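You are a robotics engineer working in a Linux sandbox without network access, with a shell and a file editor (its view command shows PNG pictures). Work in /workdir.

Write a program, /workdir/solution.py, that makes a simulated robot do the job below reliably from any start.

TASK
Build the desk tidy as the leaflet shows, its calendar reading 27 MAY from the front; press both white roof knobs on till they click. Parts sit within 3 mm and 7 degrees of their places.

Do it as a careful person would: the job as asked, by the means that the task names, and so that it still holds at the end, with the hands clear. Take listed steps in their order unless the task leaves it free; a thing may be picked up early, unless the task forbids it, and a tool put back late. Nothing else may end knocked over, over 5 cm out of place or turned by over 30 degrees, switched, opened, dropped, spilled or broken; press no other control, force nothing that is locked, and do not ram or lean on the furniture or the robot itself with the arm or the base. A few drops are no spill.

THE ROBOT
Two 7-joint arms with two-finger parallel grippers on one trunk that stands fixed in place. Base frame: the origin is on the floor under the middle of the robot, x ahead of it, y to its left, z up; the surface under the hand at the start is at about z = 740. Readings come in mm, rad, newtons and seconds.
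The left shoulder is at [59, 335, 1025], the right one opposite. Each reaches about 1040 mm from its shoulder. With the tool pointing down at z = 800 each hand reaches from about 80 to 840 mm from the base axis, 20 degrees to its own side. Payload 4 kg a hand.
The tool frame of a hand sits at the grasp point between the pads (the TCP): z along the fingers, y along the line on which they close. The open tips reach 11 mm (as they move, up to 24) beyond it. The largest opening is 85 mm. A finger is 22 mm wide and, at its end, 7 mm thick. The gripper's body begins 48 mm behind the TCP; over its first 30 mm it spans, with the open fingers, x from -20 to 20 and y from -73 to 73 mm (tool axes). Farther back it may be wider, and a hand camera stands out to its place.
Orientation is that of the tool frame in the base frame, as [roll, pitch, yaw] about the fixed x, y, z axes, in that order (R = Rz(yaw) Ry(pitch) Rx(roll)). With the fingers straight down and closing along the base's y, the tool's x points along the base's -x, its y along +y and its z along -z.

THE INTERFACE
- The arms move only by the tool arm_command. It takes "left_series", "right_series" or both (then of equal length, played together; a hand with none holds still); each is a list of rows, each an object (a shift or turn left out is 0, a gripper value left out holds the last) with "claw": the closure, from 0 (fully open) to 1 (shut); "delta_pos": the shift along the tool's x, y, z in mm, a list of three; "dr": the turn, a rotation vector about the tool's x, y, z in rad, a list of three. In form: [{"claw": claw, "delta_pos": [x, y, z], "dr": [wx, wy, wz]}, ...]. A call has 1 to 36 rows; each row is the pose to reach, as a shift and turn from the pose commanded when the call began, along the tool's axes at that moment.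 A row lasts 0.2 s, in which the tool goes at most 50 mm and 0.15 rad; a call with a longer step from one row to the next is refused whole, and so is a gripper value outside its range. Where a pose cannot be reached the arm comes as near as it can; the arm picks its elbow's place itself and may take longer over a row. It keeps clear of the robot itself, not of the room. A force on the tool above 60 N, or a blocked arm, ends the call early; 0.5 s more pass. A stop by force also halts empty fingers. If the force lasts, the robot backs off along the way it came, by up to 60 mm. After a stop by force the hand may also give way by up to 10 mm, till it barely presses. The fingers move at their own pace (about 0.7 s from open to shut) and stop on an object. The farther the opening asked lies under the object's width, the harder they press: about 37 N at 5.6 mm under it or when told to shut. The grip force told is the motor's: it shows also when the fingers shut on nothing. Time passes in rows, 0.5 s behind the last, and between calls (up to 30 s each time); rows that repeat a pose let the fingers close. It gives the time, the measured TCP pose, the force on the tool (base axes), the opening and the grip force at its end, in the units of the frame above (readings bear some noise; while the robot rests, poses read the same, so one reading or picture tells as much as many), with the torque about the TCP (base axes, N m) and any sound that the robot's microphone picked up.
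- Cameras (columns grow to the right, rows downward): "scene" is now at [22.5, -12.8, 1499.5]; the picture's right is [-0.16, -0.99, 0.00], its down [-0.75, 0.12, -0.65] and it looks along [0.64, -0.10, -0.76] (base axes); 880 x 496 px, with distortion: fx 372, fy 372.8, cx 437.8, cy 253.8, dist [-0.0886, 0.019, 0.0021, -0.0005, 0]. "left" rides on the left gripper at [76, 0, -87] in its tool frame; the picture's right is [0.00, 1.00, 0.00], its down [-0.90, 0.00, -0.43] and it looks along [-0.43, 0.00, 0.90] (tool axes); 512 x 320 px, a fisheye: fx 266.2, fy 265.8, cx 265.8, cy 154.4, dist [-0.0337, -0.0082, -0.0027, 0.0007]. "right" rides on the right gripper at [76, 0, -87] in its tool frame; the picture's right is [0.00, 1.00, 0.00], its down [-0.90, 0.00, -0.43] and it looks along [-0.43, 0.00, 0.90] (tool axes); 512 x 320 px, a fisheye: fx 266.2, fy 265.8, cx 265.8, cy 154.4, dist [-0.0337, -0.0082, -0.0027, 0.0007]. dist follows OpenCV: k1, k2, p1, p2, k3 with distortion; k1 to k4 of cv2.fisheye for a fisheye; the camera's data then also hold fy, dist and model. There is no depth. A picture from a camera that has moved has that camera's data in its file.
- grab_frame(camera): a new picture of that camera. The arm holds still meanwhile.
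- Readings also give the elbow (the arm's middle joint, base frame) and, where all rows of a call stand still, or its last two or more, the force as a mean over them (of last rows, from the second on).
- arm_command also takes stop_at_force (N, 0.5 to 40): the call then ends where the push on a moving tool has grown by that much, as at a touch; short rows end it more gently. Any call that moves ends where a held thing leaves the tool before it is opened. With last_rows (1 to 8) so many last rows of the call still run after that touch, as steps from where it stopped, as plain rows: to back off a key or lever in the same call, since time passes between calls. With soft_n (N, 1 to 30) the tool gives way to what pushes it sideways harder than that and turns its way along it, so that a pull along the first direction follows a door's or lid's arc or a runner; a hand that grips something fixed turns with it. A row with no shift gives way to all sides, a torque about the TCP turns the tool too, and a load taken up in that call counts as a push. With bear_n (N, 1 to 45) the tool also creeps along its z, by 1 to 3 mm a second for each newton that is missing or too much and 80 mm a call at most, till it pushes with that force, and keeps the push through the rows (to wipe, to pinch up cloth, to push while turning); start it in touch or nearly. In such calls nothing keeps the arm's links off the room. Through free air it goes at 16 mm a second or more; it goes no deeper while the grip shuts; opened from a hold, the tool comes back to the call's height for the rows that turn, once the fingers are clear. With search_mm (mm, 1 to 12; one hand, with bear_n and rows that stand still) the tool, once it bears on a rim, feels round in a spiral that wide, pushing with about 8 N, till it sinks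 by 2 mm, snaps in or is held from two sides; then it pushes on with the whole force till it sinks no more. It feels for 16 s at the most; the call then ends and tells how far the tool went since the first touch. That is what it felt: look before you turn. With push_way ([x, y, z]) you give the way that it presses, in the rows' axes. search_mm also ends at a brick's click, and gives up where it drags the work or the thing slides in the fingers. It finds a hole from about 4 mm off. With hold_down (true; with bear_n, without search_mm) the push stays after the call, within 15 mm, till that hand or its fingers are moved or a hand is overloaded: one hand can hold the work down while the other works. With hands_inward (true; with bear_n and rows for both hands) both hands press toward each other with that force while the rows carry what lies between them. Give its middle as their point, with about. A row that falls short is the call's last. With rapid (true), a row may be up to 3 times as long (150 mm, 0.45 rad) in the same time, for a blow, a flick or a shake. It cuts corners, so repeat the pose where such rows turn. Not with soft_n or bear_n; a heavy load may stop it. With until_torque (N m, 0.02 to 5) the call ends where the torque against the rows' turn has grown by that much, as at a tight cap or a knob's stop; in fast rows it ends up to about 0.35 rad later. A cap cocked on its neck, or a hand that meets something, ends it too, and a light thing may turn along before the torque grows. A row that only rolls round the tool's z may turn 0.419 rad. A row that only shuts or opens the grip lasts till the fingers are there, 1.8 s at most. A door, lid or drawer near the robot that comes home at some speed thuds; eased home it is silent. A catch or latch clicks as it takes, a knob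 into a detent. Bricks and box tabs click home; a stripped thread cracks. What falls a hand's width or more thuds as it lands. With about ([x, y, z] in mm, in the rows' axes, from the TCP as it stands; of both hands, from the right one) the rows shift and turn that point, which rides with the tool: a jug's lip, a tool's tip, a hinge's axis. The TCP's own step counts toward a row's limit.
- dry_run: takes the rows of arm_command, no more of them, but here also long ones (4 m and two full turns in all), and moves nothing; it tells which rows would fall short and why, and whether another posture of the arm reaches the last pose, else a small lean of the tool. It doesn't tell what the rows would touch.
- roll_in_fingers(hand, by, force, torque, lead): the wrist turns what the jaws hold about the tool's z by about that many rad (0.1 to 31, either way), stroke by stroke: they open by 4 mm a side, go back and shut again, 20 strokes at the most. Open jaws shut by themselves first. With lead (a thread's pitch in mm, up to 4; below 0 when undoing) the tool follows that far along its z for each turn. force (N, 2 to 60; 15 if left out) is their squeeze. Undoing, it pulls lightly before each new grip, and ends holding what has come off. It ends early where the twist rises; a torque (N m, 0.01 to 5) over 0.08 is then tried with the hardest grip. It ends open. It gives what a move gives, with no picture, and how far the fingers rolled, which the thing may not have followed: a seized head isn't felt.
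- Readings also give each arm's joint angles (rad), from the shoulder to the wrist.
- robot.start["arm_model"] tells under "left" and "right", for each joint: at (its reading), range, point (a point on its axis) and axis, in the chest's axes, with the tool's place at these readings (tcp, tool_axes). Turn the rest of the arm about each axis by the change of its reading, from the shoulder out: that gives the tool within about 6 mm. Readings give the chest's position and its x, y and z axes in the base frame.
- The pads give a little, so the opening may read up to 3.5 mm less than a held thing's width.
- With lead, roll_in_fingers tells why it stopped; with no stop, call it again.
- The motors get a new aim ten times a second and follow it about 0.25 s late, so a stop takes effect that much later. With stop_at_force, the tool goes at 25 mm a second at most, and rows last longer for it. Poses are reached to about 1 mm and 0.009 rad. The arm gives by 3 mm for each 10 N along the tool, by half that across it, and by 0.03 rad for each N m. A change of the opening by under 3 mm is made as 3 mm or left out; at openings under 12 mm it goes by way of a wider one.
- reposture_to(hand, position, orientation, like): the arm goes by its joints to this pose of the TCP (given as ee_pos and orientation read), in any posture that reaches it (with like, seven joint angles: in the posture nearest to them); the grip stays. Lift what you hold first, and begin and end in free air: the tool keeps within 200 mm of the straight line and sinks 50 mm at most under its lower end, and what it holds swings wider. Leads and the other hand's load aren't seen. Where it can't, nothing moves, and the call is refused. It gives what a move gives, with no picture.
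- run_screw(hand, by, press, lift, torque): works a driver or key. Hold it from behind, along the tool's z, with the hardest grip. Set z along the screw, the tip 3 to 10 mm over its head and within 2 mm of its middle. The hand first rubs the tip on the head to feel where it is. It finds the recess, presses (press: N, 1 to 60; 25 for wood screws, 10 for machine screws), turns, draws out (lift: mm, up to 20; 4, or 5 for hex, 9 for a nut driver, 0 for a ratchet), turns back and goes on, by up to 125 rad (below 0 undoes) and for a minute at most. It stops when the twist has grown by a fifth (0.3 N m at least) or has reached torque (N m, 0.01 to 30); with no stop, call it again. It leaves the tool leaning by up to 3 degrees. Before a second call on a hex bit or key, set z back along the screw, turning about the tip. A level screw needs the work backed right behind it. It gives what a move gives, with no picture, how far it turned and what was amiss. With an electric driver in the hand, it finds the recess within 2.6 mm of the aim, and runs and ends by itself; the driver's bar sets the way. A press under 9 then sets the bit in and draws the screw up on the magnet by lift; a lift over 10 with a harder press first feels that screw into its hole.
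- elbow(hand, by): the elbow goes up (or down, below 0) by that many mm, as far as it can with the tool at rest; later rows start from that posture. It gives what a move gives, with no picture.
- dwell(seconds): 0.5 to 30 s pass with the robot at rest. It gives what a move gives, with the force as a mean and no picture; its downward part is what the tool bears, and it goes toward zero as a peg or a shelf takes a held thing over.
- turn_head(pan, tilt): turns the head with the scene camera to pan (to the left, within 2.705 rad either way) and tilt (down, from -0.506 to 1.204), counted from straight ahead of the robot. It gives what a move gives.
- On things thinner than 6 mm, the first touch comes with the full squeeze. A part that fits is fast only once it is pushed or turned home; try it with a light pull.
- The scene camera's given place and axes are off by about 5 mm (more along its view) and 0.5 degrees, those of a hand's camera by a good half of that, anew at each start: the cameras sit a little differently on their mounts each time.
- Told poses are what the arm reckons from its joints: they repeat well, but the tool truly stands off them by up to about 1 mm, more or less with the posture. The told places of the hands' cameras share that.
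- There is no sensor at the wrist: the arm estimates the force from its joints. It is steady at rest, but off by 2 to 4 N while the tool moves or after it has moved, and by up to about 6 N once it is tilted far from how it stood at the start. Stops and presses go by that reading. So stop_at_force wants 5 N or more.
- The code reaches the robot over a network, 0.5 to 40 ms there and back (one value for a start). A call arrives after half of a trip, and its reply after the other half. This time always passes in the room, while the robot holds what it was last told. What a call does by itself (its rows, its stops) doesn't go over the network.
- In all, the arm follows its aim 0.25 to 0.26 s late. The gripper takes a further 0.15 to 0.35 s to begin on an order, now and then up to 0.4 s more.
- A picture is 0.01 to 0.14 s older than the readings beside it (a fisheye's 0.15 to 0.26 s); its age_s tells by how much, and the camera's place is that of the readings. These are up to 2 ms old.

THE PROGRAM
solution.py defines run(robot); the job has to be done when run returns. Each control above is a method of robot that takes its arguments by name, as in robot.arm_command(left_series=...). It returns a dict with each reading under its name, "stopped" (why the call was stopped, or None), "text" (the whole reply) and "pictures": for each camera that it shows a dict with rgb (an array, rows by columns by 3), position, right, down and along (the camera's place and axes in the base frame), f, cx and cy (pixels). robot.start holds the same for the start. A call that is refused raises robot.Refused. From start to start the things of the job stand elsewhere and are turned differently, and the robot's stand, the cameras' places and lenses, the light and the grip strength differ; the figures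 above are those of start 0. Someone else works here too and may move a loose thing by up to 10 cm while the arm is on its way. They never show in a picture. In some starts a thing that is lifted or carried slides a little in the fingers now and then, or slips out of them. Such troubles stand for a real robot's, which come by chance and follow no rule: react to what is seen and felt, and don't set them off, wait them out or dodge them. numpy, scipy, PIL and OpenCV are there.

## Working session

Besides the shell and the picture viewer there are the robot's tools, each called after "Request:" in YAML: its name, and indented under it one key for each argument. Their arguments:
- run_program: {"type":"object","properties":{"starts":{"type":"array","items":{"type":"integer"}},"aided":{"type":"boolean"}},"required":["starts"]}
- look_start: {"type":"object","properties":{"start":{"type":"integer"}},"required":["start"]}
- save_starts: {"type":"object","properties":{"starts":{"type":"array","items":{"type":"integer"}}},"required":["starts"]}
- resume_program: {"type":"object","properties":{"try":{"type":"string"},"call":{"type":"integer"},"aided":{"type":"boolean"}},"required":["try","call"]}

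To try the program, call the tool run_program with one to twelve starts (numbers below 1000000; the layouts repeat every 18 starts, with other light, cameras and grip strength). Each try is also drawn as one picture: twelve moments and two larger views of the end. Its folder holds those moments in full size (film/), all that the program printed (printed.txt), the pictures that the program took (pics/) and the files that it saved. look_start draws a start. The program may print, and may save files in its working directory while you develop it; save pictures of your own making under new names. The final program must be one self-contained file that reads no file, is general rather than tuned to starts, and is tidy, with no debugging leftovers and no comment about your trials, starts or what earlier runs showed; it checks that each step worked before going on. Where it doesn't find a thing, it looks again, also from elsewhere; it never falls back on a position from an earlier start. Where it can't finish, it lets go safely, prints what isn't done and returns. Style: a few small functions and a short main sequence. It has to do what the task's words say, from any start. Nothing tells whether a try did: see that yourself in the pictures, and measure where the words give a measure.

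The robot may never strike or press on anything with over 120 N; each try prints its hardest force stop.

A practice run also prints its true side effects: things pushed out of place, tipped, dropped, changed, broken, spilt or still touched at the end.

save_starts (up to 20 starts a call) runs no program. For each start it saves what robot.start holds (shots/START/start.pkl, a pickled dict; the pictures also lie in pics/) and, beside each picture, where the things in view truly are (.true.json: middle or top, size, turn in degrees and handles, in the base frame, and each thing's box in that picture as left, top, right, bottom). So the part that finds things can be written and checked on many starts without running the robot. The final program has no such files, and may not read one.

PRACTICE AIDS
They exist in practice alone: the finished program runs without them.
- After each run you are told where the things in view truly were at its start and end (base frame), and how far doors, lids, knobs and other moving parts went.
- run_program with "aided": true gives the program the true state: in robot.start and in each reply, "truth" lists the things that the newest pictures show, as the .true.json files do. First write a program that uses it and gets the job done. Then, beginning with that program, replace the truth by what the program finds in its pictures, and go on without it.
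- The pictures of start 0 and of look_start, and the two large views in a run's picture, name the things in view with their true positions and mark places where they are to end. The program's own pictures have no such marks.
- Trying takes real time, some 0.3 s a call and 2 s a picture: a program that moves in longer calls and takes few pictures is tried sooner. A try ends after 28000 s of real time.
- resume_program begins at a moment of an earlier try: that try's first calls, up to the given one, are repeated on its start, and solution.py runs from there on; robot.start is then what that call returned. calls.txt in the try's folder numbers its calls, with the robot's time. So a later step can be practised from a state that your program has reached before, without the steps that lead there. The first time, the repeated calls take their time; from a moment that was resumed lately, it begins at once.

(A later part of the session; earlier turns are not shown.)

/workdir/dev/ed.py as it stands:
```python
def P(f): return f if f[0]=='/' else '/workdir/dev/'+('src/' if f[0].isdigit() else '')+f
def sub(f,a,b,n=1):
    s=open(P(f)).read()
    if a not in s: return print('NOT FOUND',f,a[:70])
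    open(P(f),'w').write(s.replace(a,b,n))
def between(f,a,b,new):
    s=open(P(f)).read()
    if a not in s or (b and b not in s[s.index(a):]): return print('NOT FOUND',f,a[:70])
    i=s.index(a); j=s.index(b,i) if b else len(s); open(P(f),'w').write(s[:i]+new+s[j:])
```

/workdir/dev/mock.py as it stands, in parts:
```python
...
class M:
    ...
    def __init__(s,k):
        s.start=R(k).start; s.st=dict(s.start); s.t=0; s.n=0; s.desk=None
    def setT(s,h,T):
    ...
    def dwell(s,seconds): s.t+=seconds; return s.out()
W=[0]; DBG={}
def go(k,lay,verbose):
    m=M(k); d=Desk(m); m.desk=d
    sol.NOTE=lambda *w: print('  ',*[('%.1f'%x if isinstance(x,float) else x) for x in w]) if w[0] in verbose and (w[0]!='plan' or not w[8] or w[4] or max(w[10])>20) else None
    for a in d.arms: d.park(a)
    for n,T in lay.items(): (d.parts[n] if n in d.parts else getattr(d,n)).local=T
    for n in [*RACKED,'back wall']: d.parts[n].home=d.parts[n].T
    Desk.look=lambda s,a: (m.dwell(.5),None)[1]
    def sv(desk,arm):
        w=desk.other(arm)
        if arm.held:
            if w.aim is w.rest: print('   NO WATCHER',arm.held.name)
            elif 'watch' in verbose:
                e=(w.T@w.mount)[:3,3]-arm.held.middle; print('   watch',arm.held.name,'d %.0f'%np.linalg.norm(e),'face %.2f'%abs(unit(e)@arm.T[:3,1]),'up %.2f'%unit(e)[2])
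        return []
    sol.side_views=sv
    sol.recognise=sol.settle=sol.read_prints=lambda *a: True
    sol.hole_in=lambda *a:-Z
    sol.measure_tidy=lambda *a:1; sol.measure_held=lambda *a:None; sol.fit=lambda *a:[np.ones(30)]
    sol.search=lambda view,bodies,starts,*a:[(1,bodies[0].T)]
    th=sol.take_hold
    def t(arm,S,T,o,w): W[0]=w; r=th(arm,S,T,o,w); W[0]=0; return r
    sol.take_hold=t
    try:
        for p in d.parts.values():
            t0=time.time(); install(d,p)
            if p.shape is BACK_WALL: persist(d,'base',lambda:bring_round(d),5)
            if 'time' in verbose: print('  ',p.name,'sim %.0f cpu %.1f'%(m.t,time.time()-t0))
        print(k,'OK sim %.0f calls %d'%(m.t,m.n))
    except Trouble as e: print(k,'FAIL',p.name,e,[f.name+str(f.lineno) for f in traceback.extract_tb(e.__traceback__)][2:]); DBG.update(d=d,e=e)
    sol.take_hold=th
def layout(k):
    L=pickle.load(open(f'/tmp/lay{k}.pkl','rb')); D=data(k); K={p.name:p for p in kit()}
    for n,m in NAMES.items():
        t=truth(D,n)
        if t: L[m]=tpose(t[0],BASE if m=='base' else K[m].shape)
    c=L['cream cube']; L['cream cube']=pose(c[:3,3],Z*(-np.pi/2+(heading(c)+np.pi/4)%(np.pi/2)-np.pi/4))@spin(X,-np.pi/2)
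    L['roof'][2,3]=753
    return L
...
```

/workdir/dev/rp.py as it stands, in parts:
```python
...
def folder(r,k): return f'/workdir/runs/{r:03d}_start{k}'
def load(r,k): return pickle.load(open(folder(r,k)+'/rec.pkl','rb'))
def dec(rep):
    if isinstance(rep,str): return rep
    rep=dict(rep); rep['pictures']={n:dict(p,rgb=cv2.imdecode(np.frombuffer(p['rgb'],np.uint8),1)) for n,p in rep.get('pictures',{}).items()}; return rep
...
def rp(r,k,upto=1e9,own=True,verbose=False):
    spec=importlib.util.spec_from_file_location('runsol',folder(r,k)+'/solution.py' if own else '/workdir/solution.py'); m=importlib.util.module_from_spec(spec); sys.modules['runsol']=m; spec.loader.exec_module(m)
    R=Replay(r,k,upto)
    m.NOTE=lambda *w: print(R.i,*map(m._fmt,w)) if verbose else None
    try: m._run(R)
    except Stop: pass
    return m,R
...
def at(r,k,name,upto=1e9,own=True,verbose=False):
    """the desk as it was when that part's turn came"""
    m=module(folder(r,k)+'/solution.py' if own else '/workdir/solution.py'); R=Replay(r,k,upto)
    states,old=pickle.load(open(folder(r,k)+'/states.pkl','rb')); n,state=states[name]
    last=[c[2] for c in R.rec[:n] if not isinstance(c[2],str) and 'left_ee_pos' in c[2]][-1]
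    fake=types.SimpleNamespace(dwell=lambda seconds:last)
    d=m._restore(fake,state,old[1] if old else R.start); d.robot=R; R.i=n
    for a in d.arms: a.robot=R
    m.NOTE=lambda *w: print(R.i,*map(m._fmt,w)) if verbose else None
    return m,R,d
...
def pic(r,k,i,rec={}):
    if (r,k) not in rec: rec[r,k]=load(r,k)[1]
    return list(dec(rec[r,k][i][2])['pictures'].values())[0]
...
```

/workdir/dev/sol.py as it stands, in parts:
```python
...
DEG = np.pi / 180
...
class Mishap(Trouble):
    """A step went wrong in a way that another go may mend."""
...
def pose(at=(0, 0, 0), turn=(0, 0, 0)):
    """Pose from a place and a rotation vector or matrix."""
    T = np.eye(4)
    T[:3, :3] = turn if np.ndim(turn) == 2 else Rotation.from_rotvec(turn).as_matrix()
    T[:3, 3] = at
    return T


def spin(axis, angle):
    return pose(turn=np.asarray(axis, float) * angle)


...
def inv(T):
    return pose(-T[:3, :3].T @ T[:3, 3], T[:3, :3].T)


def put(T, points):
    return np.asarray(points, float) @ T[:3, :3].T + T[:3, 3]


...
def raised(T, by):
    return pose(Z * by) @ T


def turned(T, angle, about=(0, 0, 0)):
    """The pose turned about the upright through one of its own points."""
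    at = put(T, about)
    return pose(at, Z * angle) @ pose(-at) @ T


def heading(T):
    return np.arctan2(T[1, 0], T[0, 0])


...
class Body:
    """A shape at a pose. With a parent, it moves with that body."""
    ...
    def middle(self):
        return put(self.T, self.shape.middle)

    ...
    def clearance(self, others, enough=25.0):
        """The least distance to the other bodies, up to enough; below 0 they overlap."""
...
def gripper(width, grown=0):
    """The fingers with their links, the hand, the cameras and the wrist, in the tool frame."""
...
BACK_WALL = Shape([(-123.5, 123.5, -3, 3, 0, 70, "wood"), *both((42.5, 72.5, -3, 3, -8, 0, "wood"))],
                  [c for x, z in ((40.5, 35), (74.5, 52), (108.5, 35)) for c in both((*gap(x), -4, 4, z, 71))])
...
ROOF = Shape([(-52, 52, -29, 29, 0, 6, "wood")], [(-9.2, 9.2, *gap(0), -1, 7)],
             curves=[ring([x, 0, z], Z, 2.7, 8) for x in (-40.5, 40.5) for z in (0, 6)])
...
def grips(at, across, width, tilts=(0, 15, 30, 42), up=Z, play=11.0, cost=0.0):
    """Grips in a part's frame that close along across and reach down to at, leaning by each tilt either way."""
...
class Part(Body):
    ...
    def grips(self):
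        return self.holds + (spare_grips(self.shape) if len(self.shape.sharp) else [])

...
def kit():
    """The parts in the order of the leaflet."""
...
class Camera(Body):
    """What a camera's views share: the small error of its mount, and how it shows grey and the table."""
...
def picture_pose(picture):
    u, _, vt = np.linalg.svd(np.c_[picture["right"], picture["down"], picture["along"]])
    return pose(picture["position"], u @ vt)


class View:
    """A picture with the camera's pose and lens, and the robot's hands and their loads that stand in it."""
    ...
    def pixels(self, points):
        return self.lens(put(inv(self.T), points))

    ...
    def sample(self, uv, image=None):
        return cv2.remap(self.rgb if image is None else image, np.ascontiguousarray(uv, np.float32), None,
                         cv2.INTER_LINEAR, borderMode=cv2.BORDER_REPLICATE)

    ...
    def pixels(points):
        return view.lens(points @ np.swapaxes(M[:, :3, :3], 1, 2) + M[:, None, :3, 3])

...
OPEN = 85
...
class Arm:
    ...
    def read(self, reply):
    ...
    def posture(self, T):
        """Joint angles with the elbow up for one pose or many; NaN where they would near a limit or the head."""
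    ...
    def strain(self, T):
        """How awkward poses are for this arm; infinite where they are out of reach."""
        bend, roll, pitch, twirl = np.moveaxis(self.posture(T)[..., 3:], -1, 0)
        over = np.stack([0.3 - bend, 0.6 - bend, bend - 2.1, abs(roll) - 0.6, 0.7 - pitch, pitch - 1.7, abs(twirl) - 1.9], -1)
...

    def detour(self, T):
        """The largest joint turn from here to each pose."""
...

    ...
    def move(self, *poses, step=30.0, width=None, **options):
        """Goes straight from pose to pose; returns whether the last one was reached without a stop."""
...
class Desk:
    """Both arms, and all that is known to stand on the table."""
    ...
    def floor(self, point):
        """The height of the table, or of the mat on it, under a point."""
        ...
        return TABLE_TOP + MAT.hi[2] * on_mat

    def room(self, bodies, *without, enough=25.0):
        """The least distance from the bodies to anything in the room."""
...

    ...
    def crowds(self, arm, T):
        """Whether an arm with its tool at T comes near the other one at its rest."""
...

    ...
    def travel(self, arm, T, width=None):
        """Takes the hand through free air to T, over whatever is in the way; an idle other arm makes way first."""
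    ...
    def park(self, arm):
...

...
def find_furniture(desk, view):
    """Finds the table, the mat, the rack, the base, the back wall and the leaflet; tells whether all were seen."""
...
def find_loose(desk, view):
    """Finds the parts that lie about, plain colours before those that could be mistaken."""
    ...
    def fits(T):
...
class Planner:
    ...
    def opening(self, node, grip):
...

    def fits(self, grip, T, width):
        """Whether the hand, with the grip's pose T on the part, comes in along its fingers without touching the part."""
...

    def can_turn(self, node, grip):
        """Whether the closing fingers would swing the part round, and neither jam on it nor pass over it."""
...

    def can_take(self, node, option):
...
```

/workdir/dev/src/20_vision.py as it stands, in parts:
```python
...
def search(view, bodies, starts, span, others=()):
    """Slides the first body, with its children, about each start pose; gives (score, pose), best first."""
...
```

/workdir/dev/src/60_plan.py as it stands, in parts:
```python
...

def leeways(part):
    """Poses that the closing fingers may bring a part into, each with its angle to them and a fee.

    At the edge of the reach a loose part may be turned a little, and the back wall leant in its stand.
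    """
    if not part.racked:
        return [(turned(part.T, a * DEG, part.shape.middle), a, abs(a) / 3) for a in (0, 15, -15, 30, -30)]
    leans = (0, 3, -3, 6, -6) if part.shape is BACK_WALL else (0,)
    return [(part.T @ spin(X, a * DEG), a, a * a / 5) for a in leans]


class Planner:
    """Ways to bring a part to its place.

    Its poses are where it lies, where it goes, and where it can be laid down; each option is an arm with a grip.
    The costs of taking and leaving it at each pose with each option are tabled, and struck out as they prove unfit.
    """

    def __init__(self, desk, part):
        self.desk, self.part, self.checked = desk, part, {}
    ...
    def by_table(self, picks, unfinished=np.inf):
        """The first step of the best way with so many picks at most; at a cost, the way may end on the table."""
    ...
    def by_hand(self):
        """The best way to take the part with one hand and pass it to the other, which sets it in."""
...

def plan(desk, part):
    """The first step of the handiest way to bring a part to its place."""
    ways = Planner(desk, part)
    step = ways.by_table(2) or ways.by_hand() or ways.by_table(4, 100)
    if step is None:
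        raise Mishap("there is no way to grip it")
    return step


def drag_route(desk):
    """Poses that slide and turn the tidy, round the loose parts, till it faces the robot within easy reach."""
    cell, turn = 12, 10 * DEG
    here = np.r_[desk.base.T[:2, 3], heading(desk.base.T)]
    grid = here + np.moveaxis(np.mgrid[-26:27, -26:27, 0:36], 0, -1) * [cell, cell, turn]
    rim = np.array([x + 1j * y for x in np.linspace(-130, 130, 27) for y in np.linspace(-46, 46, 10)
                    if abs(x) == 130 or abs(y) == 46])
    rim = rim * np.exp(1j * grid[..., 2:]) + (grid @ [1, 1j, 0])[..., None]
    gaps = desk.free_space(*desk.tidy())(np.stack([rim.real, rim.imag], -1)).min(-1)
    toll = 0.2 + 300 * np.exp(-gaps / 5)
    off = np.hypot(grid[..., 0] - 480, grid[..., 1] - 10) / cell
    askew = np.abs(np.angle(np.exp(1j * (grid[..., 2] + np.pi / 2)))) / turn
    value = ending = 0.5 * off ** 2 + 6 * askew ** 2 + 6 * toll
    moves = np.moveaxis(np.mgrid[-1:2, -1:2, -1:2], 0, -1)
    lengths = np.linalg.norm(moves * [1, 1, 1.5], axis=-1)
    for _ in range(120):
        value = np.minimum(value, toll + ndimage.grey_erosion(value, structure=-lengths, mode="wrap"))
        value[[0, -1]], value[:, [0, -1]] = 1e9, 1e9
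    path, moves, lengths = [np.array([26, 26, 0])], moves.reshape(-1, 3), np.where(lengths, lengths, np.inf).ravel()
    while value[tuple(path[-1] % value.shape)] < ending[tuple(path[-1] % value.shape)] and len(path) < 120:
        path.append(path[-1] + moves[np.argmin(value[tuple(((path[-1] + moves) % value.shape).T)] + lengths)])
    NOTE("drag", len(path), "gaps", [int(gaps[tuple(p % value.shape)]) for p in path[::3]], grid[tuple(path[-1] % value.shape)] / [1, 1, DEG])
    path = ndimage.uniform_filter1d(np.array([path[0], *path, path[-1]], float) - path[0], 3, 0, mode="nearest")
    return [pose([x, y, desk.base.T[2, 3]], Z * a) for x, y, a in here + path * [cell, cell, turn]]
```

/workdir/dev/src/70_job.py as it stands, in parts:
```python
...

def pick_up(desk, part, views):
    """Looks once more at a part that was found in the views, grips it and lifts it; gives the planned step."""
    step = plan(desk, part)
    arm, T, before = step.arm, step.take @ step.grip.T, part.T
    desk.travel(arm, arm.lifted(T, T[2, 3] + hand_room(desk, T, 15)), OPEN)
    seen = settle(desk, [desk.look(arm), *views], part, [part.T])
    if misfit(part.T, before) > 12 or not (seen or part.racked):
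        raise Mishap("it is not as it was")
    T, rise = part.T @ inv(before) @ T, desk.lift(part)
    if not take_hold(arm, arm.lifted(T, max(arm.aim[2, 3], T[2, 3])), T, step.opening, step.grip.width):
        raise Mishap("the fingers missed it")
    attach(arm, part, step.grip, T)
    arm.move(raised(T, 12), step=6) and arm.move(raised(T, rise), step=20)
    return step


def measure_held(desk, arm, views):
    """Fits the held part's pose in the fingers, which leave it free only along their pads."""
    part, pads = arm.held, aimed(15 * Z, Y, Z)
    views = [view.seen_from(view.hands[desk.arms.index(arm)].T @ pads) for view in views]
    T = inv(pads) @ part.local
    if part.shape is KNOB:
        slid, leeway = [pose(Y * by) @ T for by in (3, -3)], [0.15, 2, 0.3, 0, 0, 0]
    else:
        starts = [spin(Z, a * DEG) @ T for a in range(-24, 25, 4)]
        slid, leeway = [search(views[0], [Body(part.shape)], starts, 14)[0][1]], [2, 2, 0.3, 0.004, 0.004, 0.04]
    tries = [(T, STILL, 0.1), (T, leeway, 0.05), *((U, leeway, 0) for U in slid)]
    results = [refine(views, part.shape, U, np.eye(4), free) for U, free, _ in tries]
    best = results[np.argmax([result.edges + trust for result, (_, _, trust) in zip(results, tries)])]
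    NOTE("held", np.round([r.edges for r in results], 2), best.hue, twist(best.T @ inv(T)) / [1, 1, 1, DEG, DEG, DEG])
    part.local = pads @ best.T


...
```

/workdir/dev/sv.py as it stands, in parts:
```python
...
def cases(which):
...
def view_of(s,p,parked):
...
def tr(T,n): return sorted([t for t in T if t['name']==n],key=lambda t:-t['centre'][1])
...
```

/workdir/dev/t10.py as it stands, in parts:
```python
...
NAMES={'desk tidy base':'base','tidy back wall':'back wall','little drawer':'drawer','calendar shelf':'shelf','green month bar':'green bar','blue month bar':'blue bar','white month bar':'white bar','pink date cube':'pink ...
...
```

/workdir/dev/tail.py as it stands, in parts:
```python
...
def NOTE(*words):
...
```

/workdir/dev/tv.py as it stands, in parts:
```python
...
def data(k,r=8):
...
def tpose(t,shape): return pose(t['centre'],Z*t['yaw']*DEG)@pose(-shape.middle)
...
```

```bash
cd /workdir/runs; for d in 01[2-5]_start*; do grep -A6 "plan roof" $d/log.txt | grep -E "plan roof|grip 58|missed" | cut -d' ' -f2- | cut -c1-90 | tr '\n' '|' | sed "s/^/$d /; s/$/\n/"; done; cd ../dev; for d in ../runs/01[2-5]_start*; do grep -A3 -E "plan .* slack -?[1-9]" $d/log.txt | grep -E "plan |grip " | grep -A1 -E "slack -?[1-9]" | grep -v '^--' | cut -d' ' -f2- | paste - - | grep -v -E "roof|back wall" | cut -c1-120; done | head -30
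```

```text
014_start3 plan roof right slack 0.00 w 58 final True tilts [15. 15.]|grip 58 58.10|plan roof left slack 0.00 w 58 final True tilts [15. 15.]|plan roof right slack 0.00 w 58.00 final False tilts [54. 54.]|grip 58.00 58.10|grip 58 58.10|
014_start9 plan roof right slack 0.00 w 58 final True tilts [0. 0.]|grip 58 58.10|plan roof right slack 0.00 w 58 final True tilts [30. 30.]|plan roof left slack 0.00 w 58.00 final False tilts [44. 44.]|plan roof left slack 0.00 w 58 final True tilts [30. 30.]|plan roof right slack 0.00 w 58.00 final False tilts [45. 45.]|plan roof right slack 0.00 w 58 final True tilts [30. 30.]|plan roof left slack 0.00 w 58.00 final False tilts [45. 45.]|plan roof right slack 0.00 w 58 final True tilts [30. 30.]|plan roof left slack 0.00 w 58.00 final False tilts [45. 45.]|plan roof right slack 0.00 w 58 final True tilts [30. 30.]|plan roof left slack 0.00 w 58.00 final False tilts [45. 45.]|plan roof right slack 0.00 w 58 final True tilts [30. 30.]|plan roof left slack 0.00 w 58.00 final False tilts [45. 45.]|plan roof right slack 0.00 w 58 final True tilts [30. 30.]|plan roof left slack 0.00 w 58.00 final False tilts [45. 45.]|plan roof right slack 0.00 w 58 final True tilts [30. 30.]|plan roof left slack 0.00 w 58.00 final False tilts [45. 45.]|plan roof left slack 0.00 w 58 final True tilts [30. 30.]|plan roof right slack 0.00 w 58.00 final False tilts [45. 45.]|grip 58.00 58.10|grip 58 58.10|plan roof right slack 0.00 w 58 final True tilts [15. 15.]|plan roof left slack 0.00 w 58.00 final False tilts [55. 55.]|grip 58.00 58.10|grip 58 58.10|
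015_start18 plan roof right slack -15.00 w 58 final True tilts [15. 15.]|grip 58 0.00|missed None 10.24|MISHAP the fingers missed it|plan roof right slack 0.00 w 58 final True tilts [15. 15.]|grip 58 58.00|
015_start19 plan roof right slack 0.00 w 58 final True tilts [1. 0.]|grip 58 58.10|plan roof right slack 0.00 w 58.00 final False tilts [0. 0.]|grip 58.00 58.10|plan roof right slack 0.00 w 58 final True tilts [30. 30.]|plan roof left slack 15.00 w 58.00 final False tilts [45. 45.]|grip 58.00 0.00|missed None 1.84|MISHAP the fingers missed it|plan roof left slack 0.00 w 58 final True tilts [15. 15.]|plan roof right slack 0.00 w 58.00 final False tilts [55. 55.]|grip 58.00 58.10|
015_start20 plan roof right slack -15.00 w 58 final True tilts [15. 15.]|grip 58 0.00|missed None 10.52|MISHAP the fingers missed it|plan roof right slack 0.00 w 58 final True tilts [30. 30.]|grip 58 58.00|
015_start21 plan roof right slack 0.00 w 58.00 final False tilts [20. 20.]|grip 58.00 58.00|plan roof right slack 0.00 w 58.00 final False tilts [20. 20.]|grip 58.00 58.00|plan roof right slack 0.00 w 58.00 final False tilts [0. 0.]|grip 58.00 58.00|plan roof right slack 0.00 w 58 final True tilts [30. 30.]|plan roof left slack 0.00 w 58.00 final False tilts [45. 45.]|grip 58.00 58.00|grip 58 58.00|
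015_start22 plan roof right slack -15.00 w 58 final True tilts [15. 15.]|grip 58 0.00|missed None 10.26|MISHAP the fingers missed it|plan roof right slack 0.00 w 58 final True tilts [30. 30.]|grip 58 58.00|
015_start23 plan roof right slack 0.00 w 58 final True tilts [1. 0.]|grip 58 58.00|
015_start25 plan roof right slack 0.00 w 58 final True tilts [1. 0.]|grip 58 58.00|
015_start26 plan roof right slack 0.00 w 58 final True tilts [0. 0.]|grip 58 58.00|
015_start27 plan roof right slack 0.00 w 58 final True tilts [0. 0.]|grip 58 58.00|
plan blue bar right 2 41.50 slack -30 w 72.00 tilts [53. 35.  0.  0.]	grip 72.00 12.50
grip 6 6.00	
plan right knob right slack -30.00 w 16.70 final True tilts [18. 42.]	grip 16.70 12.40
```

```bash
cd /workdir; grep -n '"roof"' runs/015_start18/solution.py | head -2; python3 - <<'E'
import json,glob
for s in range(108,126):
    seen={}
    for f in glob.glob(f'/workdir/shots/{s}/pics/*.true.json'):
        D=json.load(open(f)); D=D if isinstance(D,list) else D.get('things',D)
        for t in D: seen.setdefault(t['name'],t)
    out=[]
    for n in seen:
        if any(w in n for w in('roof','shelf','drawer','cream')): t=seen[n]; out.append('%s %s %s'%(n.split()[-1],[int(v) for v in t['centre'][:2]],int(t.get('yaw',0))))
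    print(s%18,' | '.join(sorted(out)))
E
```

```text
519:        Part("roof", ROOF, pose([0, -10, 84]), grips(Z * -1, Y, 58, (0, 15, 30)), TWO_WAYS),
521:               [spin(Z, a * DEG) for a in range(0, 360, 30)], on="roof") for n, s in sides.items()),
0 drawer [474, -411] 178 | shelf [436, -309] 172
1 drawer [752, -423] -97 | shelf [323, -364] -10
2 drawer [514, -97] -12 | shelf [475, -279] 91
3 drawer [672, -153] 175 | shelf [412, -374] 108
4 drawer [458, 14] -85 | shelf [860, -344] 125
5 drawer [545, -582] -173 | shelf [667, -615] 6
6 drawer [953, -305] 175 | shelf [831, -474] 97
7 drawer [567, -213] -82 | shelf [513, -37] -161
8 drawer [627, -247] -155 | shelf [498, -447] -11
9 drawer [373, -62] 46 | shelf [845, -238] -82
10 drawer [683, -483] -25 | shelf [491, -82] -6
11 drawer [887, -512] -25 | shelf [665, -469] -8
12 drawer [751, -388] -20 | shelf [560, -210] -133
13 drawer [717, -461] 2 | shelf [490, -256] -7
14 drawer [564, 67] 158 | shelf [622, -414] -1
15 drawer [466, -162] -173 | shelf [657, -548] 118
16 drawer [678, -252] 28 | shelf [478, -206] 10
17 drawer [824, -485] -95 | shelf [746, -364] 31
```

```bash
cd /workdir/dev; cat sv.py | head -60; grep -l "lay{" *.py; cat t10.py | head -40
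```

```text
# survey test set: (name, start dict, picture, truth, parked?)
from t10 import *
import json, rp
def cases(which):
    for k in which:
        if isinstance(k,tuple):
            s,rec=rp.load(*k); rep=[c[2] for c in rec[:8] if c[0]=='grab_frame'][0]
            yield '%d/%d'%k,s,rp.dec(rep)['pictures']['scene'],rep['truth'],True
        else:
            s=R(k).start
            yield str(k),s,s['pictures']['scene'],json.load(open(f'/workdir/shots/{k}/pics/000_scene.true.json'))['things'],False
def view_of(s,p,parked):
    r=type('r',(),{'start':s}); d=Desk(r)
    hands=[a.bodies(a.rest)[0] for a in d.arms] if parked else [b for a in d.arms for b in a.limbs(a.q)[1:]]
    return d,View(p,picture_pose(p),d.head,hands)
ALL=[(15,k) for k in range(18,28)]+list(range(100,140))
def tr(T,n): return sorted([t for t in T if t['name']==n],key=lambda t:-t['centre'][1])
if __name__=='__main__':
  ks=ALL[int(sys.argv[2])::int(sys.argv[3])]
  for name,s,p,T,parked in cases(ks):
    d,v=view_of(s,p,parked)
    if sys.argv[1]=='col':
        b=Body(BASE,tpose(tr(T,'desk tidy base')[0],BASE)); pts,_=v.face_points(b,[b]); uv=v.pixels(pts)[None]
        c=v.sample(uv)[0]; o=np.argsort(c.sum(1))
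        print(name,np.percentile(v.rgb,99.8,axis=(0,1)).round(),'base',c[o[len(o)//2]].round(),c[o[-len(o)//10]].round(),'grey',d.head.grey.round(2),'like %.2f'%v.sample(uv,v.likeness('wood')).mean())
        continue
    ok=find_furniture(d,v); out=[]
    if ok: find_loose(d,v)
    e=np.linalg.norm((d.parts['left end wall'].middle-tr(T,'end wall')[0]['centre'])[:2]) if d.rack.local is not None else 999
    if e>14: out.append('RACK %.0f'%e)
    for n,m in NAMES.items():
        b=d.base if m=='base' else d.parts[m]; t=tr(T,n)
        if t:
            vis=v.sees(put(pose(t[0]['centre']),np.r_[AXES,-AXES]*15)).mean()
            e=999 if b.local is None else np.linalg.norm(b.middle[:2]-t[0]['centre'][:2])
            if e>16: out.append('%s %.0f%s'%(m.upper() if m in('base','back wall') else m,e,'' if vis>.9 else '(hid)'))
    print(name,ok,*out,sep=' | ',flush=True)
mock.py
t10.py
t11.py
from tv import *
import sol
class R:
    def __init__(s,k): s.start=pickle.load(open(f'/workdir/shots/{k}/start.pkl','rb'))
NAMES={'desk tidy base':'base','tidy back wall':'back wall','little drawer':'drawer','calendar shelf':'shelf','green month bar':'green bar','blue month bar':'blue bar','white month bar':'white bar','pink date cube':'pink cube','cream date cube':'cream cube'}
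if __name__=='__main__':
  ims=[]
  for k in KS:
    t0=time.time(); D=data(k); d=Desk(R(k)); v=mk(D['scene'][0],d.head); v.own=[a.bodies(a.rest)[0] for a in d.arms]
    ok=find_furniture(d,v); find_loose(d,v)
    print(k,ok,d.table.T[:2,3].round(),twist(d.head.T)[:3].round(),'leaf',(d.leaflet.T[:2,3]-d.table.T[:2,3]).round(),round(heading(d.leaflet.T)/DEG),'rack',(d.parts['left end wall'].middle-truth(D,'end wall')[0]['centre'])[:2].round(),end=' ')
    for n,m in NAMES.items():
        b=d.base if m=='base' else d.parts[m]; t=truth(D,n)
        if t: print(m[:4],'none' if b.local is None else '%.0f,%.0f'%(np.linalg.norm(b.middle[:2]-t[0]['centre'][:2]),(heading(b.T)/DEG-t[0]['yaw']+45)%90-45),end='; ')
    print([d.parts[n].middle[:2].round().tolist() if d.parts[n].local is not None else None for n in ('roof','cream cube','left knob','right knob')],'%.0fs'%(time.time()-t0))
    ims.append(draw(v,d.things()+[d.table],s=2)[300:750,350:1550])
    pickle.dump({n:b.local for n,b in [*d.parts.items(),*((n,getattr(d,n)) for n in 'table leaflet mat rack stand base'.split())]},open(f'/tmp/lay{k}.pkl','wb'))
  for i in range(3): save(f'/tmp/a{i}.png',grid(ims[4*i:4*i+4],1) if 0 else grid([im[:,200:1100] for im in ims[4*i:4*i+4]],2))
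```

```bash
cd /workdir/dev; python3 - <<'E'
from ed import *
between('60_plan.py','def leeways(part):','class Planner','''def leeways(part):
    """Poses that the closing fingers may bring a part into, each with its angle to them and a fee.

    At the edge of the reach a loose part may be turned a little, and the back wall or the roof leant on its holder.
    """
    turns = (0,) if part.racked else (0, 15, -15, 30, -30)
    leans = (3, -3, 6, -6) if part.shape is ROOF or (part.shape is BACK_WALL and part.racked) else ()
    return ([(turned(part.T, a * DEG, part.shape.middle), a, abs(a) / 3) for a in turns]
            + [(part.T @ spin(X, a * DEG), a, a * a / 5) for a in leans])


''')
sub('70_job.py','[2, 2, 0.3, 0.004, 0.004, 0.04]\n','[2, 2, 0.3, 0.004, 0.004, 0.04]\n        leeway[3] = 0.03 if part.shape is ROOF else leeway[3]\n')
E
./build.sh tail.py; cat > mklay.py <<'E'
from sv import *
for k in map(int,sys.argv[1:]):
    for s0 in (k+108,k+90,k+126):
        if not 100<=s0<140: continue
        (name,s,p,T,parked),=cases([s0]); d,v=view_of(s,p,parked)
        if not find_furniture(d,v): continue
        find_loose(d,v); ok=True
        for n,m in NAMES.items():
            t=tr(T,n)
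            if t:
                b=d.base if m=='base' else d.parts[m]; b.local=tpose(t[0],b.shape)
        print(k,s0,[(n,None if d.parts[n].local is None else (*d.parts[n].middle[:2].round().astype(int).tolist(),round(heading(d.parts[n].T)/DEG))) for n in ('roof','cream cube','left knob','right knob')],flush=True)
        if all(p.local is not None for p in d.parts.values()):
            pickle.dump({n:b.local for n,b in [*d.parts.items(),*((n,getattr(d,n)) for n in 'table leaflet mat rack stand base'.split())]},open(f'/tmp/lay{k}.pkl','wb')); break
E
(python3 mklay.py 10 12 13 14 > /tmp/m1.txt 2>&1 & python3 mklay.py 15 16 17 > /tmp/m2.txt 2>&1; wait); cat /tmp/m1.txt /tmp/m2.txt; python3 - <<'E'
import pickle,numpy as np
for k in list(range(10))+[11]:
    T=pickle.load(open(f'/tmp/lay{k}.pkl','rb'))['roof']; print(k,T[:2,3].round(),round(np.degrees(np.arctan2(T[1,0],T[0,0]))),end='; ')
E
grep -n "def data" -A8 tv.py
```

```text
10 118 [('roof', (715, -294, 89)), ('cream cube', (529, -456, -3)), ('left knob', (429, -123, -2)), ('right knob', (671, -384, -4))]
12 120 [('roof', (864, -282, 91)), ('cream cube', (681, -448, 1)), ('left knob', (548, -422, -4)), ('right knob', (575, -374, 2))]
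13 121 [('roof', (803, -161, 89)), ('cream cube', (617, -325, 86)), ('left knob', None), ('right knob', None)]
13 103 [('roof', (812, -150, -91)), ('cream cube', (627, -316, -2)), ('left knob', None), ('right knob', None)]
13 139 [('roof', (737, -456, -3)), ('cream cube', None), ('left knob', (756, -136, 2)), ('right knob', (748, -303, 2))]
14 122 [('roof', (714, -237, -91)), ('cream cube', (529, -401, -3)), ('left knob', (553, -351, 2)), ('right knob', (756, -365, 4))]
15 123 [('roof', (776, -268, 91)), ('cream cube', (599, -439, 0)), ('left knob', (482, -376, 2)), ('right knob', (720, -273, 4))]
16 124 [('roof', (801, -180, 90)), ('cream cube', (619, -347, -2)), ('left knob', (691, -425, -4)), ('right knob', (944, -213, -4))]
17 125 [('roof', (806, -228, -91)), ('cream cube', (618, -369, -2)), ('left knob', (655, -235, 4)), ('right knob', (633, -345, 4))]
0 [ 799. -282.] 90; 1 [ 700. -274.] -90; 2 [ 792. -277.] -90; 3 [ 762. -173.] -93; 4 [ 798. -235.] 90; 5 [ 753. -345.] -90; 6 [ 848. -227.] 89; 7 [ 667. -185.] 89; 8 [ 751. -175.] -90; 9 [ 692. -232.] -90; 11 [ 759. -258.] -91; 6:def data(k,r=8):
7-    D=pickle.load(open(f'/workdir/runs/{r:03d}_start{k}/data.pkl','rb'))
8-    for v in D.values():
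9-        for p in v: p['rgb']=cv2.imdecode(np.frombuffer(p['rgb'],np.uint8),1)
10-    return D
11-def mk(p,mount): 
12-    if p['model']=='fisheye':
13-        tool=pose(*p['tool']); v=View(p,tool@p.get('camera',CAM0),mount,[Body(gripper(round(p.get('width',85)),1),tool)]); v.tool=tool
14-    else: v=View(p,picture_pose(p),mount)
```

```bash
cd /workdir/dev; rm -f /tmp/a.png; grep -A12 "===== roof" ../runs/015_start22/log.txt | cut -c1-140; cat > /tmp/k1.py <<'E'
import sys,re; sys.path.insert(0,'/workdir/dev')
from rp import *
ims=[]
r,k=15,22
rec=load(r,k)[1]
L=open(folder(r,k)+'/log.txt').read()
a=int(re.search(r'(\d+)@\d+ ===== roof',L).group(1))
idx=[i for i in range(a,a+60) if rec[i][0]=='grab_frame'][:6]
b=int(re.search(r'(\d+)@\d+ ===== left knob',L).group(1))
idx+=[i for i in range(b,b+60) if rec[i][0]=='grab_frame'][:2]
print(idx)
for i in idx:
    p=list(dec(rec[i][2])['pictures'].values())[0]
    ims.append(p['rgb'][...,::-1].copy())
cv2.imwrite('/tmp/a.png',np.vstack([np.hstack(ims[i:i+2]) for i in range(0,len(ims),2)]))
E
python3 /tmp/k1.py
```

```text
193@326 ===== roof
200@336 settle roof 0.90 0.90 0.89 [ 788.28 -227.52  758.19] [-0. -0.  1.]
200@336 plan roof right slack -15.00 w 58 final True tilts [15. 15.]
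203@341 settle roof 0.89 0.87 0.92 [ 788.23 -227.3   758.11] [ 0. -0.  1.]
206@346 grip 58 0.00
206@346 missed None 10.26
208@349 MISHAP the fingers missed it
214@355 settle roof 0.84 0.83 0.94 [ 783.82 -222.87  758.13] [0. 0. 1.]
214@355 plan roof right slack 0.00 w 58 final True tilts [30. 30.]
217@358 settle roof 0.80 0.72 0.94 [ 783.9  -223.05  758.44] [0.   0.01 1.  ]
220@363 grip 58 58.00
228@371 tidy 0.76 [0.6 0.8 0.8 0.7] [578.12  26.68 752.42] -90.80
232@378 tidy 0.75 [0.6 0.8 0.8 0.7] [578.11  26.56 752.52] -90.78
[196, 199, 202, 210, 213, 216, 247, 250]
```

View /tmp/a.png

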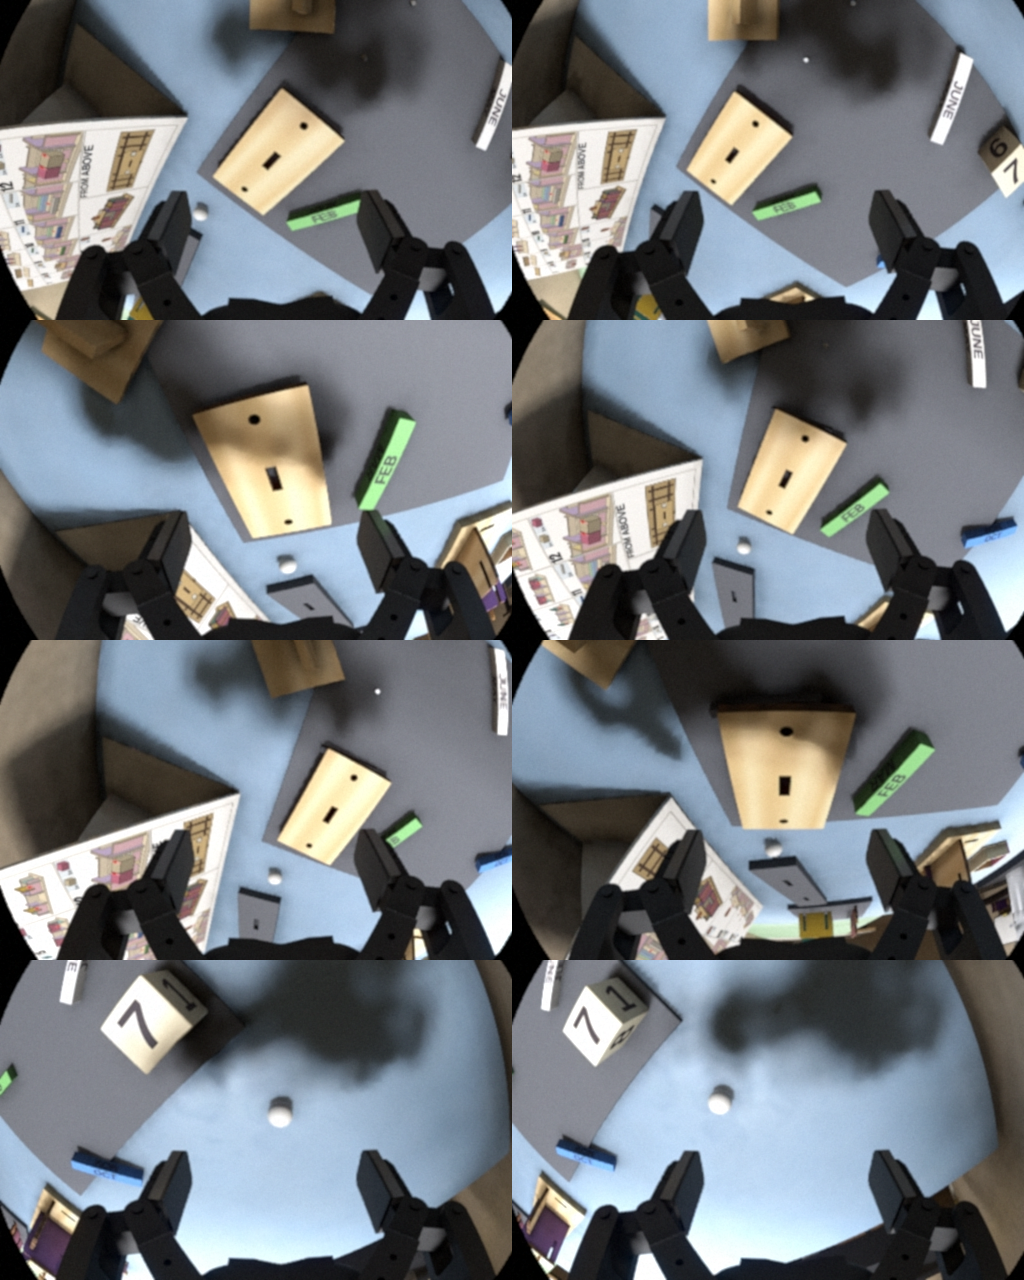

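```bash
cd /workdir/dev; rm -f /tmp/a.png; cat > /tmp/k1.py <<'E'
import sys,re; sys.path.insert(0,'/workdir/dev')
from rp import *
import sol
from sol import *
ims=[]
for r,k in ((15,22),(15,20),(15,26),(15,25),(15,23),(15,19)):
    start,rec=load(r,k)
    st=pickle.load(open(folder(r,k)+'/states.pkl','rb'))[0]
    if 'left knob' not in st: continue
    T=st['roof'][1]['parts']['roof'][0]; b=st['left knob'][0]; best=None
    for i in range(b,len(rec)):
        if rec[i][0]=='grab_frame' and rec[i][1]['camera']!='scene':
            p=list(rec[i][2]['pictures'].values())[0]; P=picture_pose(p); q=put(inv(P),T[:3,3])
            if q[2]>0 and np.hypot(*q[:2])/q[2]<.7 and (best is None or q[2]<best[0]): best=q[2],i
    if not best: continue
    p=pic(r,k,best[1]); c=Camera(); c.grey=np.zeros(2); v=View(p,picture_pose(p),c)
    g=np.mgrid[-80:80:.5,-80:80:.5]; pts=put(pose([*T[:2,3],754])@spin(Z,heading(T)),np.dstack([g[1],g[0],0*g[0]]))
    im=np.clip(v.sample(v.pixels(pts))*1.8,0,255).astype(np.uint8)[...,::-1].copy(); cv2.rectangle(im,(160-104,160-58),(160+104,160+58),(0,0,255),1); ims.append(im); print(k,best)
while len(ims)%3: ims.append(ims[0]*0)
cv2.imwrite('/tmp/a.png',np.vstack([np.hstack(ims[i:i+3]) for i in range(0,len(ims),3)]))
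E
python3 /tmp/k1.py
```

```text
22 (np.float64(139.77330845287293), 475)
20 (np.float64(211.58033588972796), 227)
26 (np.float64(159.53139906251874), 670)
25 (np.float64(154.60983229315775), 391)
23 (np.float64(120.476153148825), 341)
```

View /tmp/a.png

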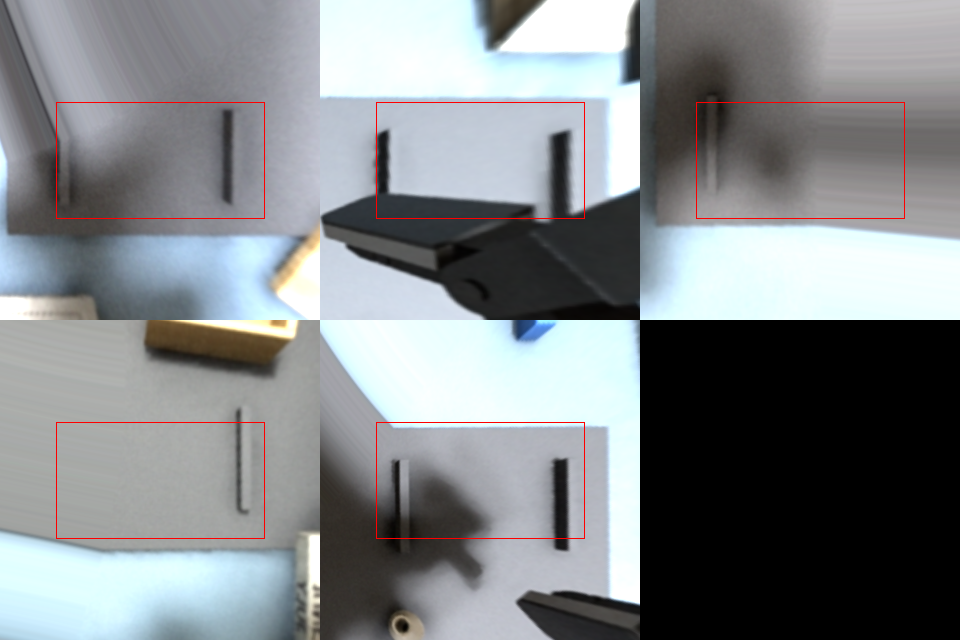

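```bash
cd /workdir/dev; python3 - <<'E'
from ed import *
between('60_plan.py','def leeways(part):','class Planner','''def leeways(part):
    """Poses that the closing fingers may bring a part into, each with its angle to them and a fee.

    At the edge of the reach a loose part may be turned a little, and the back wall leant in its stand.
    """
    if part.racked or part.shape is ROOF:
        leans = (0, 3, -3, 6, -6) if part.shape is BACK_WALL else (0,)
        return [(part.T @ spin(X, a * DEG), a, a * a / 5) for a in leans]
    return [(turned(part.T, a * DEG, part.shape.middle), a, abs(a) / 3) for a in (0, 15, -15, 30, -30)]


''')
sub('70_job.py','        leeway[3] = 0.03 if part.shape is ROOF else leeway[3]\n','')
between('60_plan.py','def plan(desk, part):','def drag_route','''def plan(desk, part):
    """The first step of the handiest way to bring a part to its place, if there is one."""
    ways = Planner(desk, part)
    return ways.by_table(2) or ways.by_hand() or ways.by_table(4, 100)


''')
sub('70_job.py','''def pick_up(desk, part, views):
    """Looks once more at a part that was found in the views, grips it and lifts it; gives the planned step."""
    step = plan(desk, part)
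''','''def swing_round(desk, part):
    """Turns the roof on its rails between the open fingers, so that a hand that leans far out can grip it."""
    options, level = [], pose([*part.middle[:2], part.middle[2] - 3], Z * heading(part.T))
    for arm, way, grip in itertools.product(desk.arms, (DEG, -DEG), grips(1.7 * Z, Y, OPEN, (25, 35, 45))):
        tools = np.array([turned(level, a * way) @ grip.T for a in range(32, 81, 8)])
        cost = arm.strain(tools).max() + arm.strain(raised(tools[[0, -1]], 45)).sum() + arm.detour(tools[0]) + 5 * grip.cost
        smooth = np.abs(np.diff(arm.posture(tools), axis=0)).max() < 0.5
        if cost < np.inf and smooth and desk.room([Body(gripper(OPEN), T) for T in tools], part) > 2:
            options.append((cost, arm, way, tools))
    if options:
        cost, arm, way, tools = min(options, key=lambda o: o[0])
        NOTE("swing", arm.name, cost, way / DEG, np.degrees(np.arccos(-tools[0][2, 2])))
        desk.travel(arm, raised(tools[0], 45), OPEN)
        if arm.move(tools[0], step=5, stop_at_force=10) and arm.move(*tools, step=5, stop_at_force=12):
            part.T = turned(part.T, 38 * way)
        NOTE("swung", arm.stop, arm.force)
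        arm.move(raised(arm.aim, 45))


def pick_up(desk, part, views):
    """Looks once more at a part that was found in the views, grips it and lifts it; gives the planned step."""
    step = plan(desk, part)
    if not step:
        if part.shape is ROOF:
            swing_round(desk, part)
        raise Mishap("there is no way to grip it as it lies")
''')
sub('mock.py','''    L=pickle.load(open(f'/tmp/lay{k}.pkl','rb')); D=data(k); K={p.name:p for p in kit()}
    for n,m in NAMES.items():''','''    L=pickle.load(open(f'/tmp/lay{k}.pkl','rb')); K={p.name:p for p in kit()}; D=data(k) if k<10 or k==11 else None
    for n,m in NAMES.items() if D else ():''')
sub('mock.py',"L['roof'][2,3]=753","L['roof'][2,3]=754")
sub('mock.py',"s.start=R(k).start","s.start=R(k if k<10 or k==11 else 108+k).start")
sub('mock.py','''        for p in d.parts.values():
            t0''','''        for p in d.parts.values():
            if SKIP and p.name not in SKIP and p.shape is not BACK_WALL: p.parent,p.seat,p.local=d.base,p.place,p.place; continue
            t0''')
sub('mock.py',"W=[0]; DBG={}","W=[0]; DBG={}; import os; SKIP=[x for x in os.environ.get('ONLY','').split(',') if x]")
E
python3 - <<'E'
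import pickle,numpy as np
import sys; sys.path.insert(0,'/workdir/dev')
st=pickle.load(open('/workdir/runs/018_start31/states.pkl','rb')); print(st[0].keys())
E
cat > /tmp/k4.py <<'E'
import sys; sys.path.insert(0,'/workdir/dev')
from rp import *
for r,k in ((18,31),):
    m,R=rp(r,k,8); d=R.frames['run']['desk']
    print([(n,p.middle.round()) for n,p in d.parts.items() if n in('roof','left knob','right knob')])
    pickle.dump({n:b.local for n,b in [*d.parts.items(),*((n,getattr(d,n)) for n in 'table leaflet mat rack stand base'.split())]},open(f'/tmp/lay{k%18}.pkl','wb'))
E
python3 /tmp/k4.py; ./build.sh tail.py; export ONLY=roof; (timeout 280 python3 mock.py MISHAP,swing,plan 0 2 4 6 1 3 5 7 8 > /tmp/m1.txt 2>&1 &  timeout 280 python3 mock.py MISHAP,swing,plan 12 13 16 17 9 10 11 14 15 > /tmp/m2.txt 2>&1; wait); cat /tmp/m1.txt /tmp/m2.txt | grep -v "^roof:" | uniq -c | cut -c1-200
```

```text
dict_keys([])
[('roof', array([ 813., -158.,  749.])), ('left knob', array([ 754., -119.,  753.])), ('right knob', array([ 928., -258.,  747.]))]
      1    plan back wall right slack -15.0 w 6 final True tilts [30. 30.]
      1    swing right 2.5 -1.0 25.0
      1    MISHAP there is no way to grip it as it lies
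      1 0 OK sim 140 calls 76
      1    plan back wall left slack 6.0 w 6 final True tilts [31. 30.]
      1    swing right 2.6 -1.0 25.0
      1    MISHAP there is no way to grip it as it lies
      1 2 OK sim 127 calls 73
      1    plan back wall left slack 0.0 w 6 final True tilts [30. 30.]
      1    swing right 2.3 -1.0 25.0
      1    MISHAP there is no way to grip it as it lies
      1 4 OK sim 134 calls 74
      1    plan back wall left slack 6.0 w 6 final True tilts [31. 30.]
      1    swing right 3.2 -1.0 25.0
      1    MISHAP there is no way to grip it as it lies
      1    plan roof right slack 0.0 w 58 final True tilts [30. 30.]
      1 6 OK sim 162 calls 80
      1 1 OK sim 120 calls 65
      1 3 OK sim 114 calls 66
      1 5 OK sim 122 calls 66
      1 7 OK sim 117 calls 66
      1 8 OK sim 128 calls 68
      1    plan back wall left slack 6.0 w 6 final True tilts [16. 15.]
      1    swing right 4.8 -1.0 35.0
      1    MISHAP there is no way to grip it as it lies
      1    plan roof right slack 0.0 w 58 final True tilts [30. 30.]
      1 12 OK sim 142 calls 73
      1    plan back wall left slack 0.0 w 6 final True tilts [40. 40.]
      1    swing right 2.0 -1.0 25.0
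      1    MISHAP there is no way to grip it as it lies
      1 13 OK sim 153 calls 73
      1    plan back wall left slack 0.0 w 6 final True tilts [40. 40.]
      1    swing right 2.2 -1.0 25.0
      1    MISHAP there is no way to grip it as it lies
      1 16 OK sim 162 calls 77
      1    plan back wall right slack -15.0 w 6 final True tilts [30. 30.]
      1    swing right 2.2 -1.0 25.0
      1    MISHAP there is no way to grip it as it lies
      1 17 OK sim 144 calls 76
      1 9 OK sim 101 calls 60
      1 10 OK sim 128 calls 65
      1 11 OK sim 126 calls 67
      1 14 OK sim 98 calls 55
      1    plan back wall left slack 0.0 w 6 final True tilts [30. 30.]
      1 15 OK sim 136 calls 69
```

```bash
cd /workdir/dev; (timeout 500 python3 mock.py MISHAP,handover,travel 10 12 13 14 > /tmp/m1.txt 2>&1 &  timeout 500 python3 mock.py MISHAP,handover,travel 15 16 17 6 > /tmp/m2.txt 2>&1; wait); cat /tmp/m1.txt /tmp/m2.txt | grep -v -E "WATCHER (left|right) knob|MISHAP" | uniq -c | cut -c1-200
```

```text
      1 10 OK sim 1188 calls 658
      1    handover -1.2 [480. 232. 910.] [ 0.    0.71 -0.71] [-0.   -0.71 -0.71]
      1 roof: there is no way to grip it as it lies
      1 12 OK sim 1251 calls 694
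      1    handover -1.0 [492. 208. 910.] [ 0.    0.71 -0.71] [-0.   -0.71 -0.71]
      1    NO WATCHER cream cube
      1 roof: there is no way to grip it as it lies
      1 13 OK sim 1357 calls 717
     12 right knob: there is no way to grip it as it lies
      1 14 FAIL right knob the right knob would not go in its place []
      1    handover -1.2 [480. 268. 910.] [ 0.    0.71 -0.71] [-0.   -0.71 -0.71]
      1 15 OK sim 1321 calls 702
      1    handover -1.3 [480. 244. 910.] [ 0.    0.71 -0.71] [-0.   -0.71 -0.71]
      1 roof: there is no way to grip it as it lies
      1 16 OK sim 1314 calls 695
      1    travel right 3 6.6 18
      1    travel right 3 7.2 18
     12 white bar: there is no way to grip it as it lies
      1 17 FAIL white bar the white bar would not go in its place []
      1    travel left 3 1.4 18
      1    handover -1.2 [468. 232. 910.] [ 0.    0.71 -0.71] [-0.   -0.71 -0.71]
      1 roof: there is no way to grip it as it lies
      1 6 OK sim 1361 calls 725
```

```bash
cd /workdir/dev; cat > /tmp/k3.py <<'E'
import sys; sys.path.insert(0,'/workdir/dev')
from mock import *
import mock
for k,name in ((14,'right knob'),(17,'white bar')):
    lay=layout(k); m=M(k); d=Desk(m); m.desk=d
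    for a in d.arms: d.park(a)
    for n,T in lay.items(): (d.parts[n] if n in d.parts else getattr(d,n)).local=T
    d.base.T=pose([480,10,753],-Z*np.pi/2)
    for n,p in d.parts.items():
        if n==name: break
        p.parent,p.seat,p.local=d.base,p.place,p.place
    p=d.parts[name]; print(k,p.middle,heading(p.T)/DEG,'floor',d.floor(p.middle),'mat',(inv(d.mat.T)@p.T)[:3,3],'leaf',(inv(d.leaflet.T)@p.T)[:3,3], [(n,round(p.clearance([b],60),1)) for n,b in [*d.parts.items(),('stand',d.stand),('mat',d.mat),('leaflet',d.leaflet)] if b is not p and p.clearance([b],60)<60])
    w=Planner(d,p); nh=len(p.holds); ng=len(p.grips)
    print(' finite takes',[int((w.take[i]<np.inf).sum()) for i in range(5)],'ok',[sum(bool(w.can_take(i,o)) for o in range(len(w.options)) if w.take[i,o]<np.inf) for i in range(5)])
    for i in range(1):
        for o in np.argsort(w.take[i])[:4]:
            if w.take[i,o]<np.inf:
                arm,g=w.options[o]; T,width=w.poses[i]@g.T,w.opening(i,g)
                hands=[Body(gripper(round(width)),raised(T,r)) for r in (0,12,25,50)]
                print('  ',w.slack[i],arm.name,o%ng<nh,round(g.width),'tilt %.0f'%np.degrees(np.arccos(-T[2,2])),'cost %.1f'%w.take[i,o],w.can_turn(i,g),w.fits(g,g.T,width),'%.1f %.1f'%(Body(p.shape,p.T).clearance(hands,2),d.room(hands,p,enough=2)),d.crowds(arm,T))
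E
python3 /tmp/k3.py
```

```text
14 [ 756.42 -364.76  747.3 ] 4.00116453605613 floor 740.0 mat [136.99 -70.78   7.29] leaf [ -25.08 -373.42   -6.27] [('mat', np.float64(1.0))]
 finite takes [88, 88, 88, 88, 88] ok [0, 0, 0, 0, 0]
   0.0 right True 17 tilt 15 cost 2.6 True True 2.0 -2.5 False
   0.0 right True 17 tilt 15 cost 2.6 True True 2.0 -2.5 False
   0.0 right True 17 tilt 0 cost 2.7 True True 2.0 -3.3 False
   0.0 right True 17 tilt 0 cost 2.7 True True 2.0 -3.3 False
17 [ 979. -279.  746.] -39.0 floor 740.0 mat [333.27   3.5    6.  ] leaf [  79.8  -333.27   62.4 ] []
 finite takes [0, 7, 1, 10, 2] ok [0, 0, 0, 0, 0]
```

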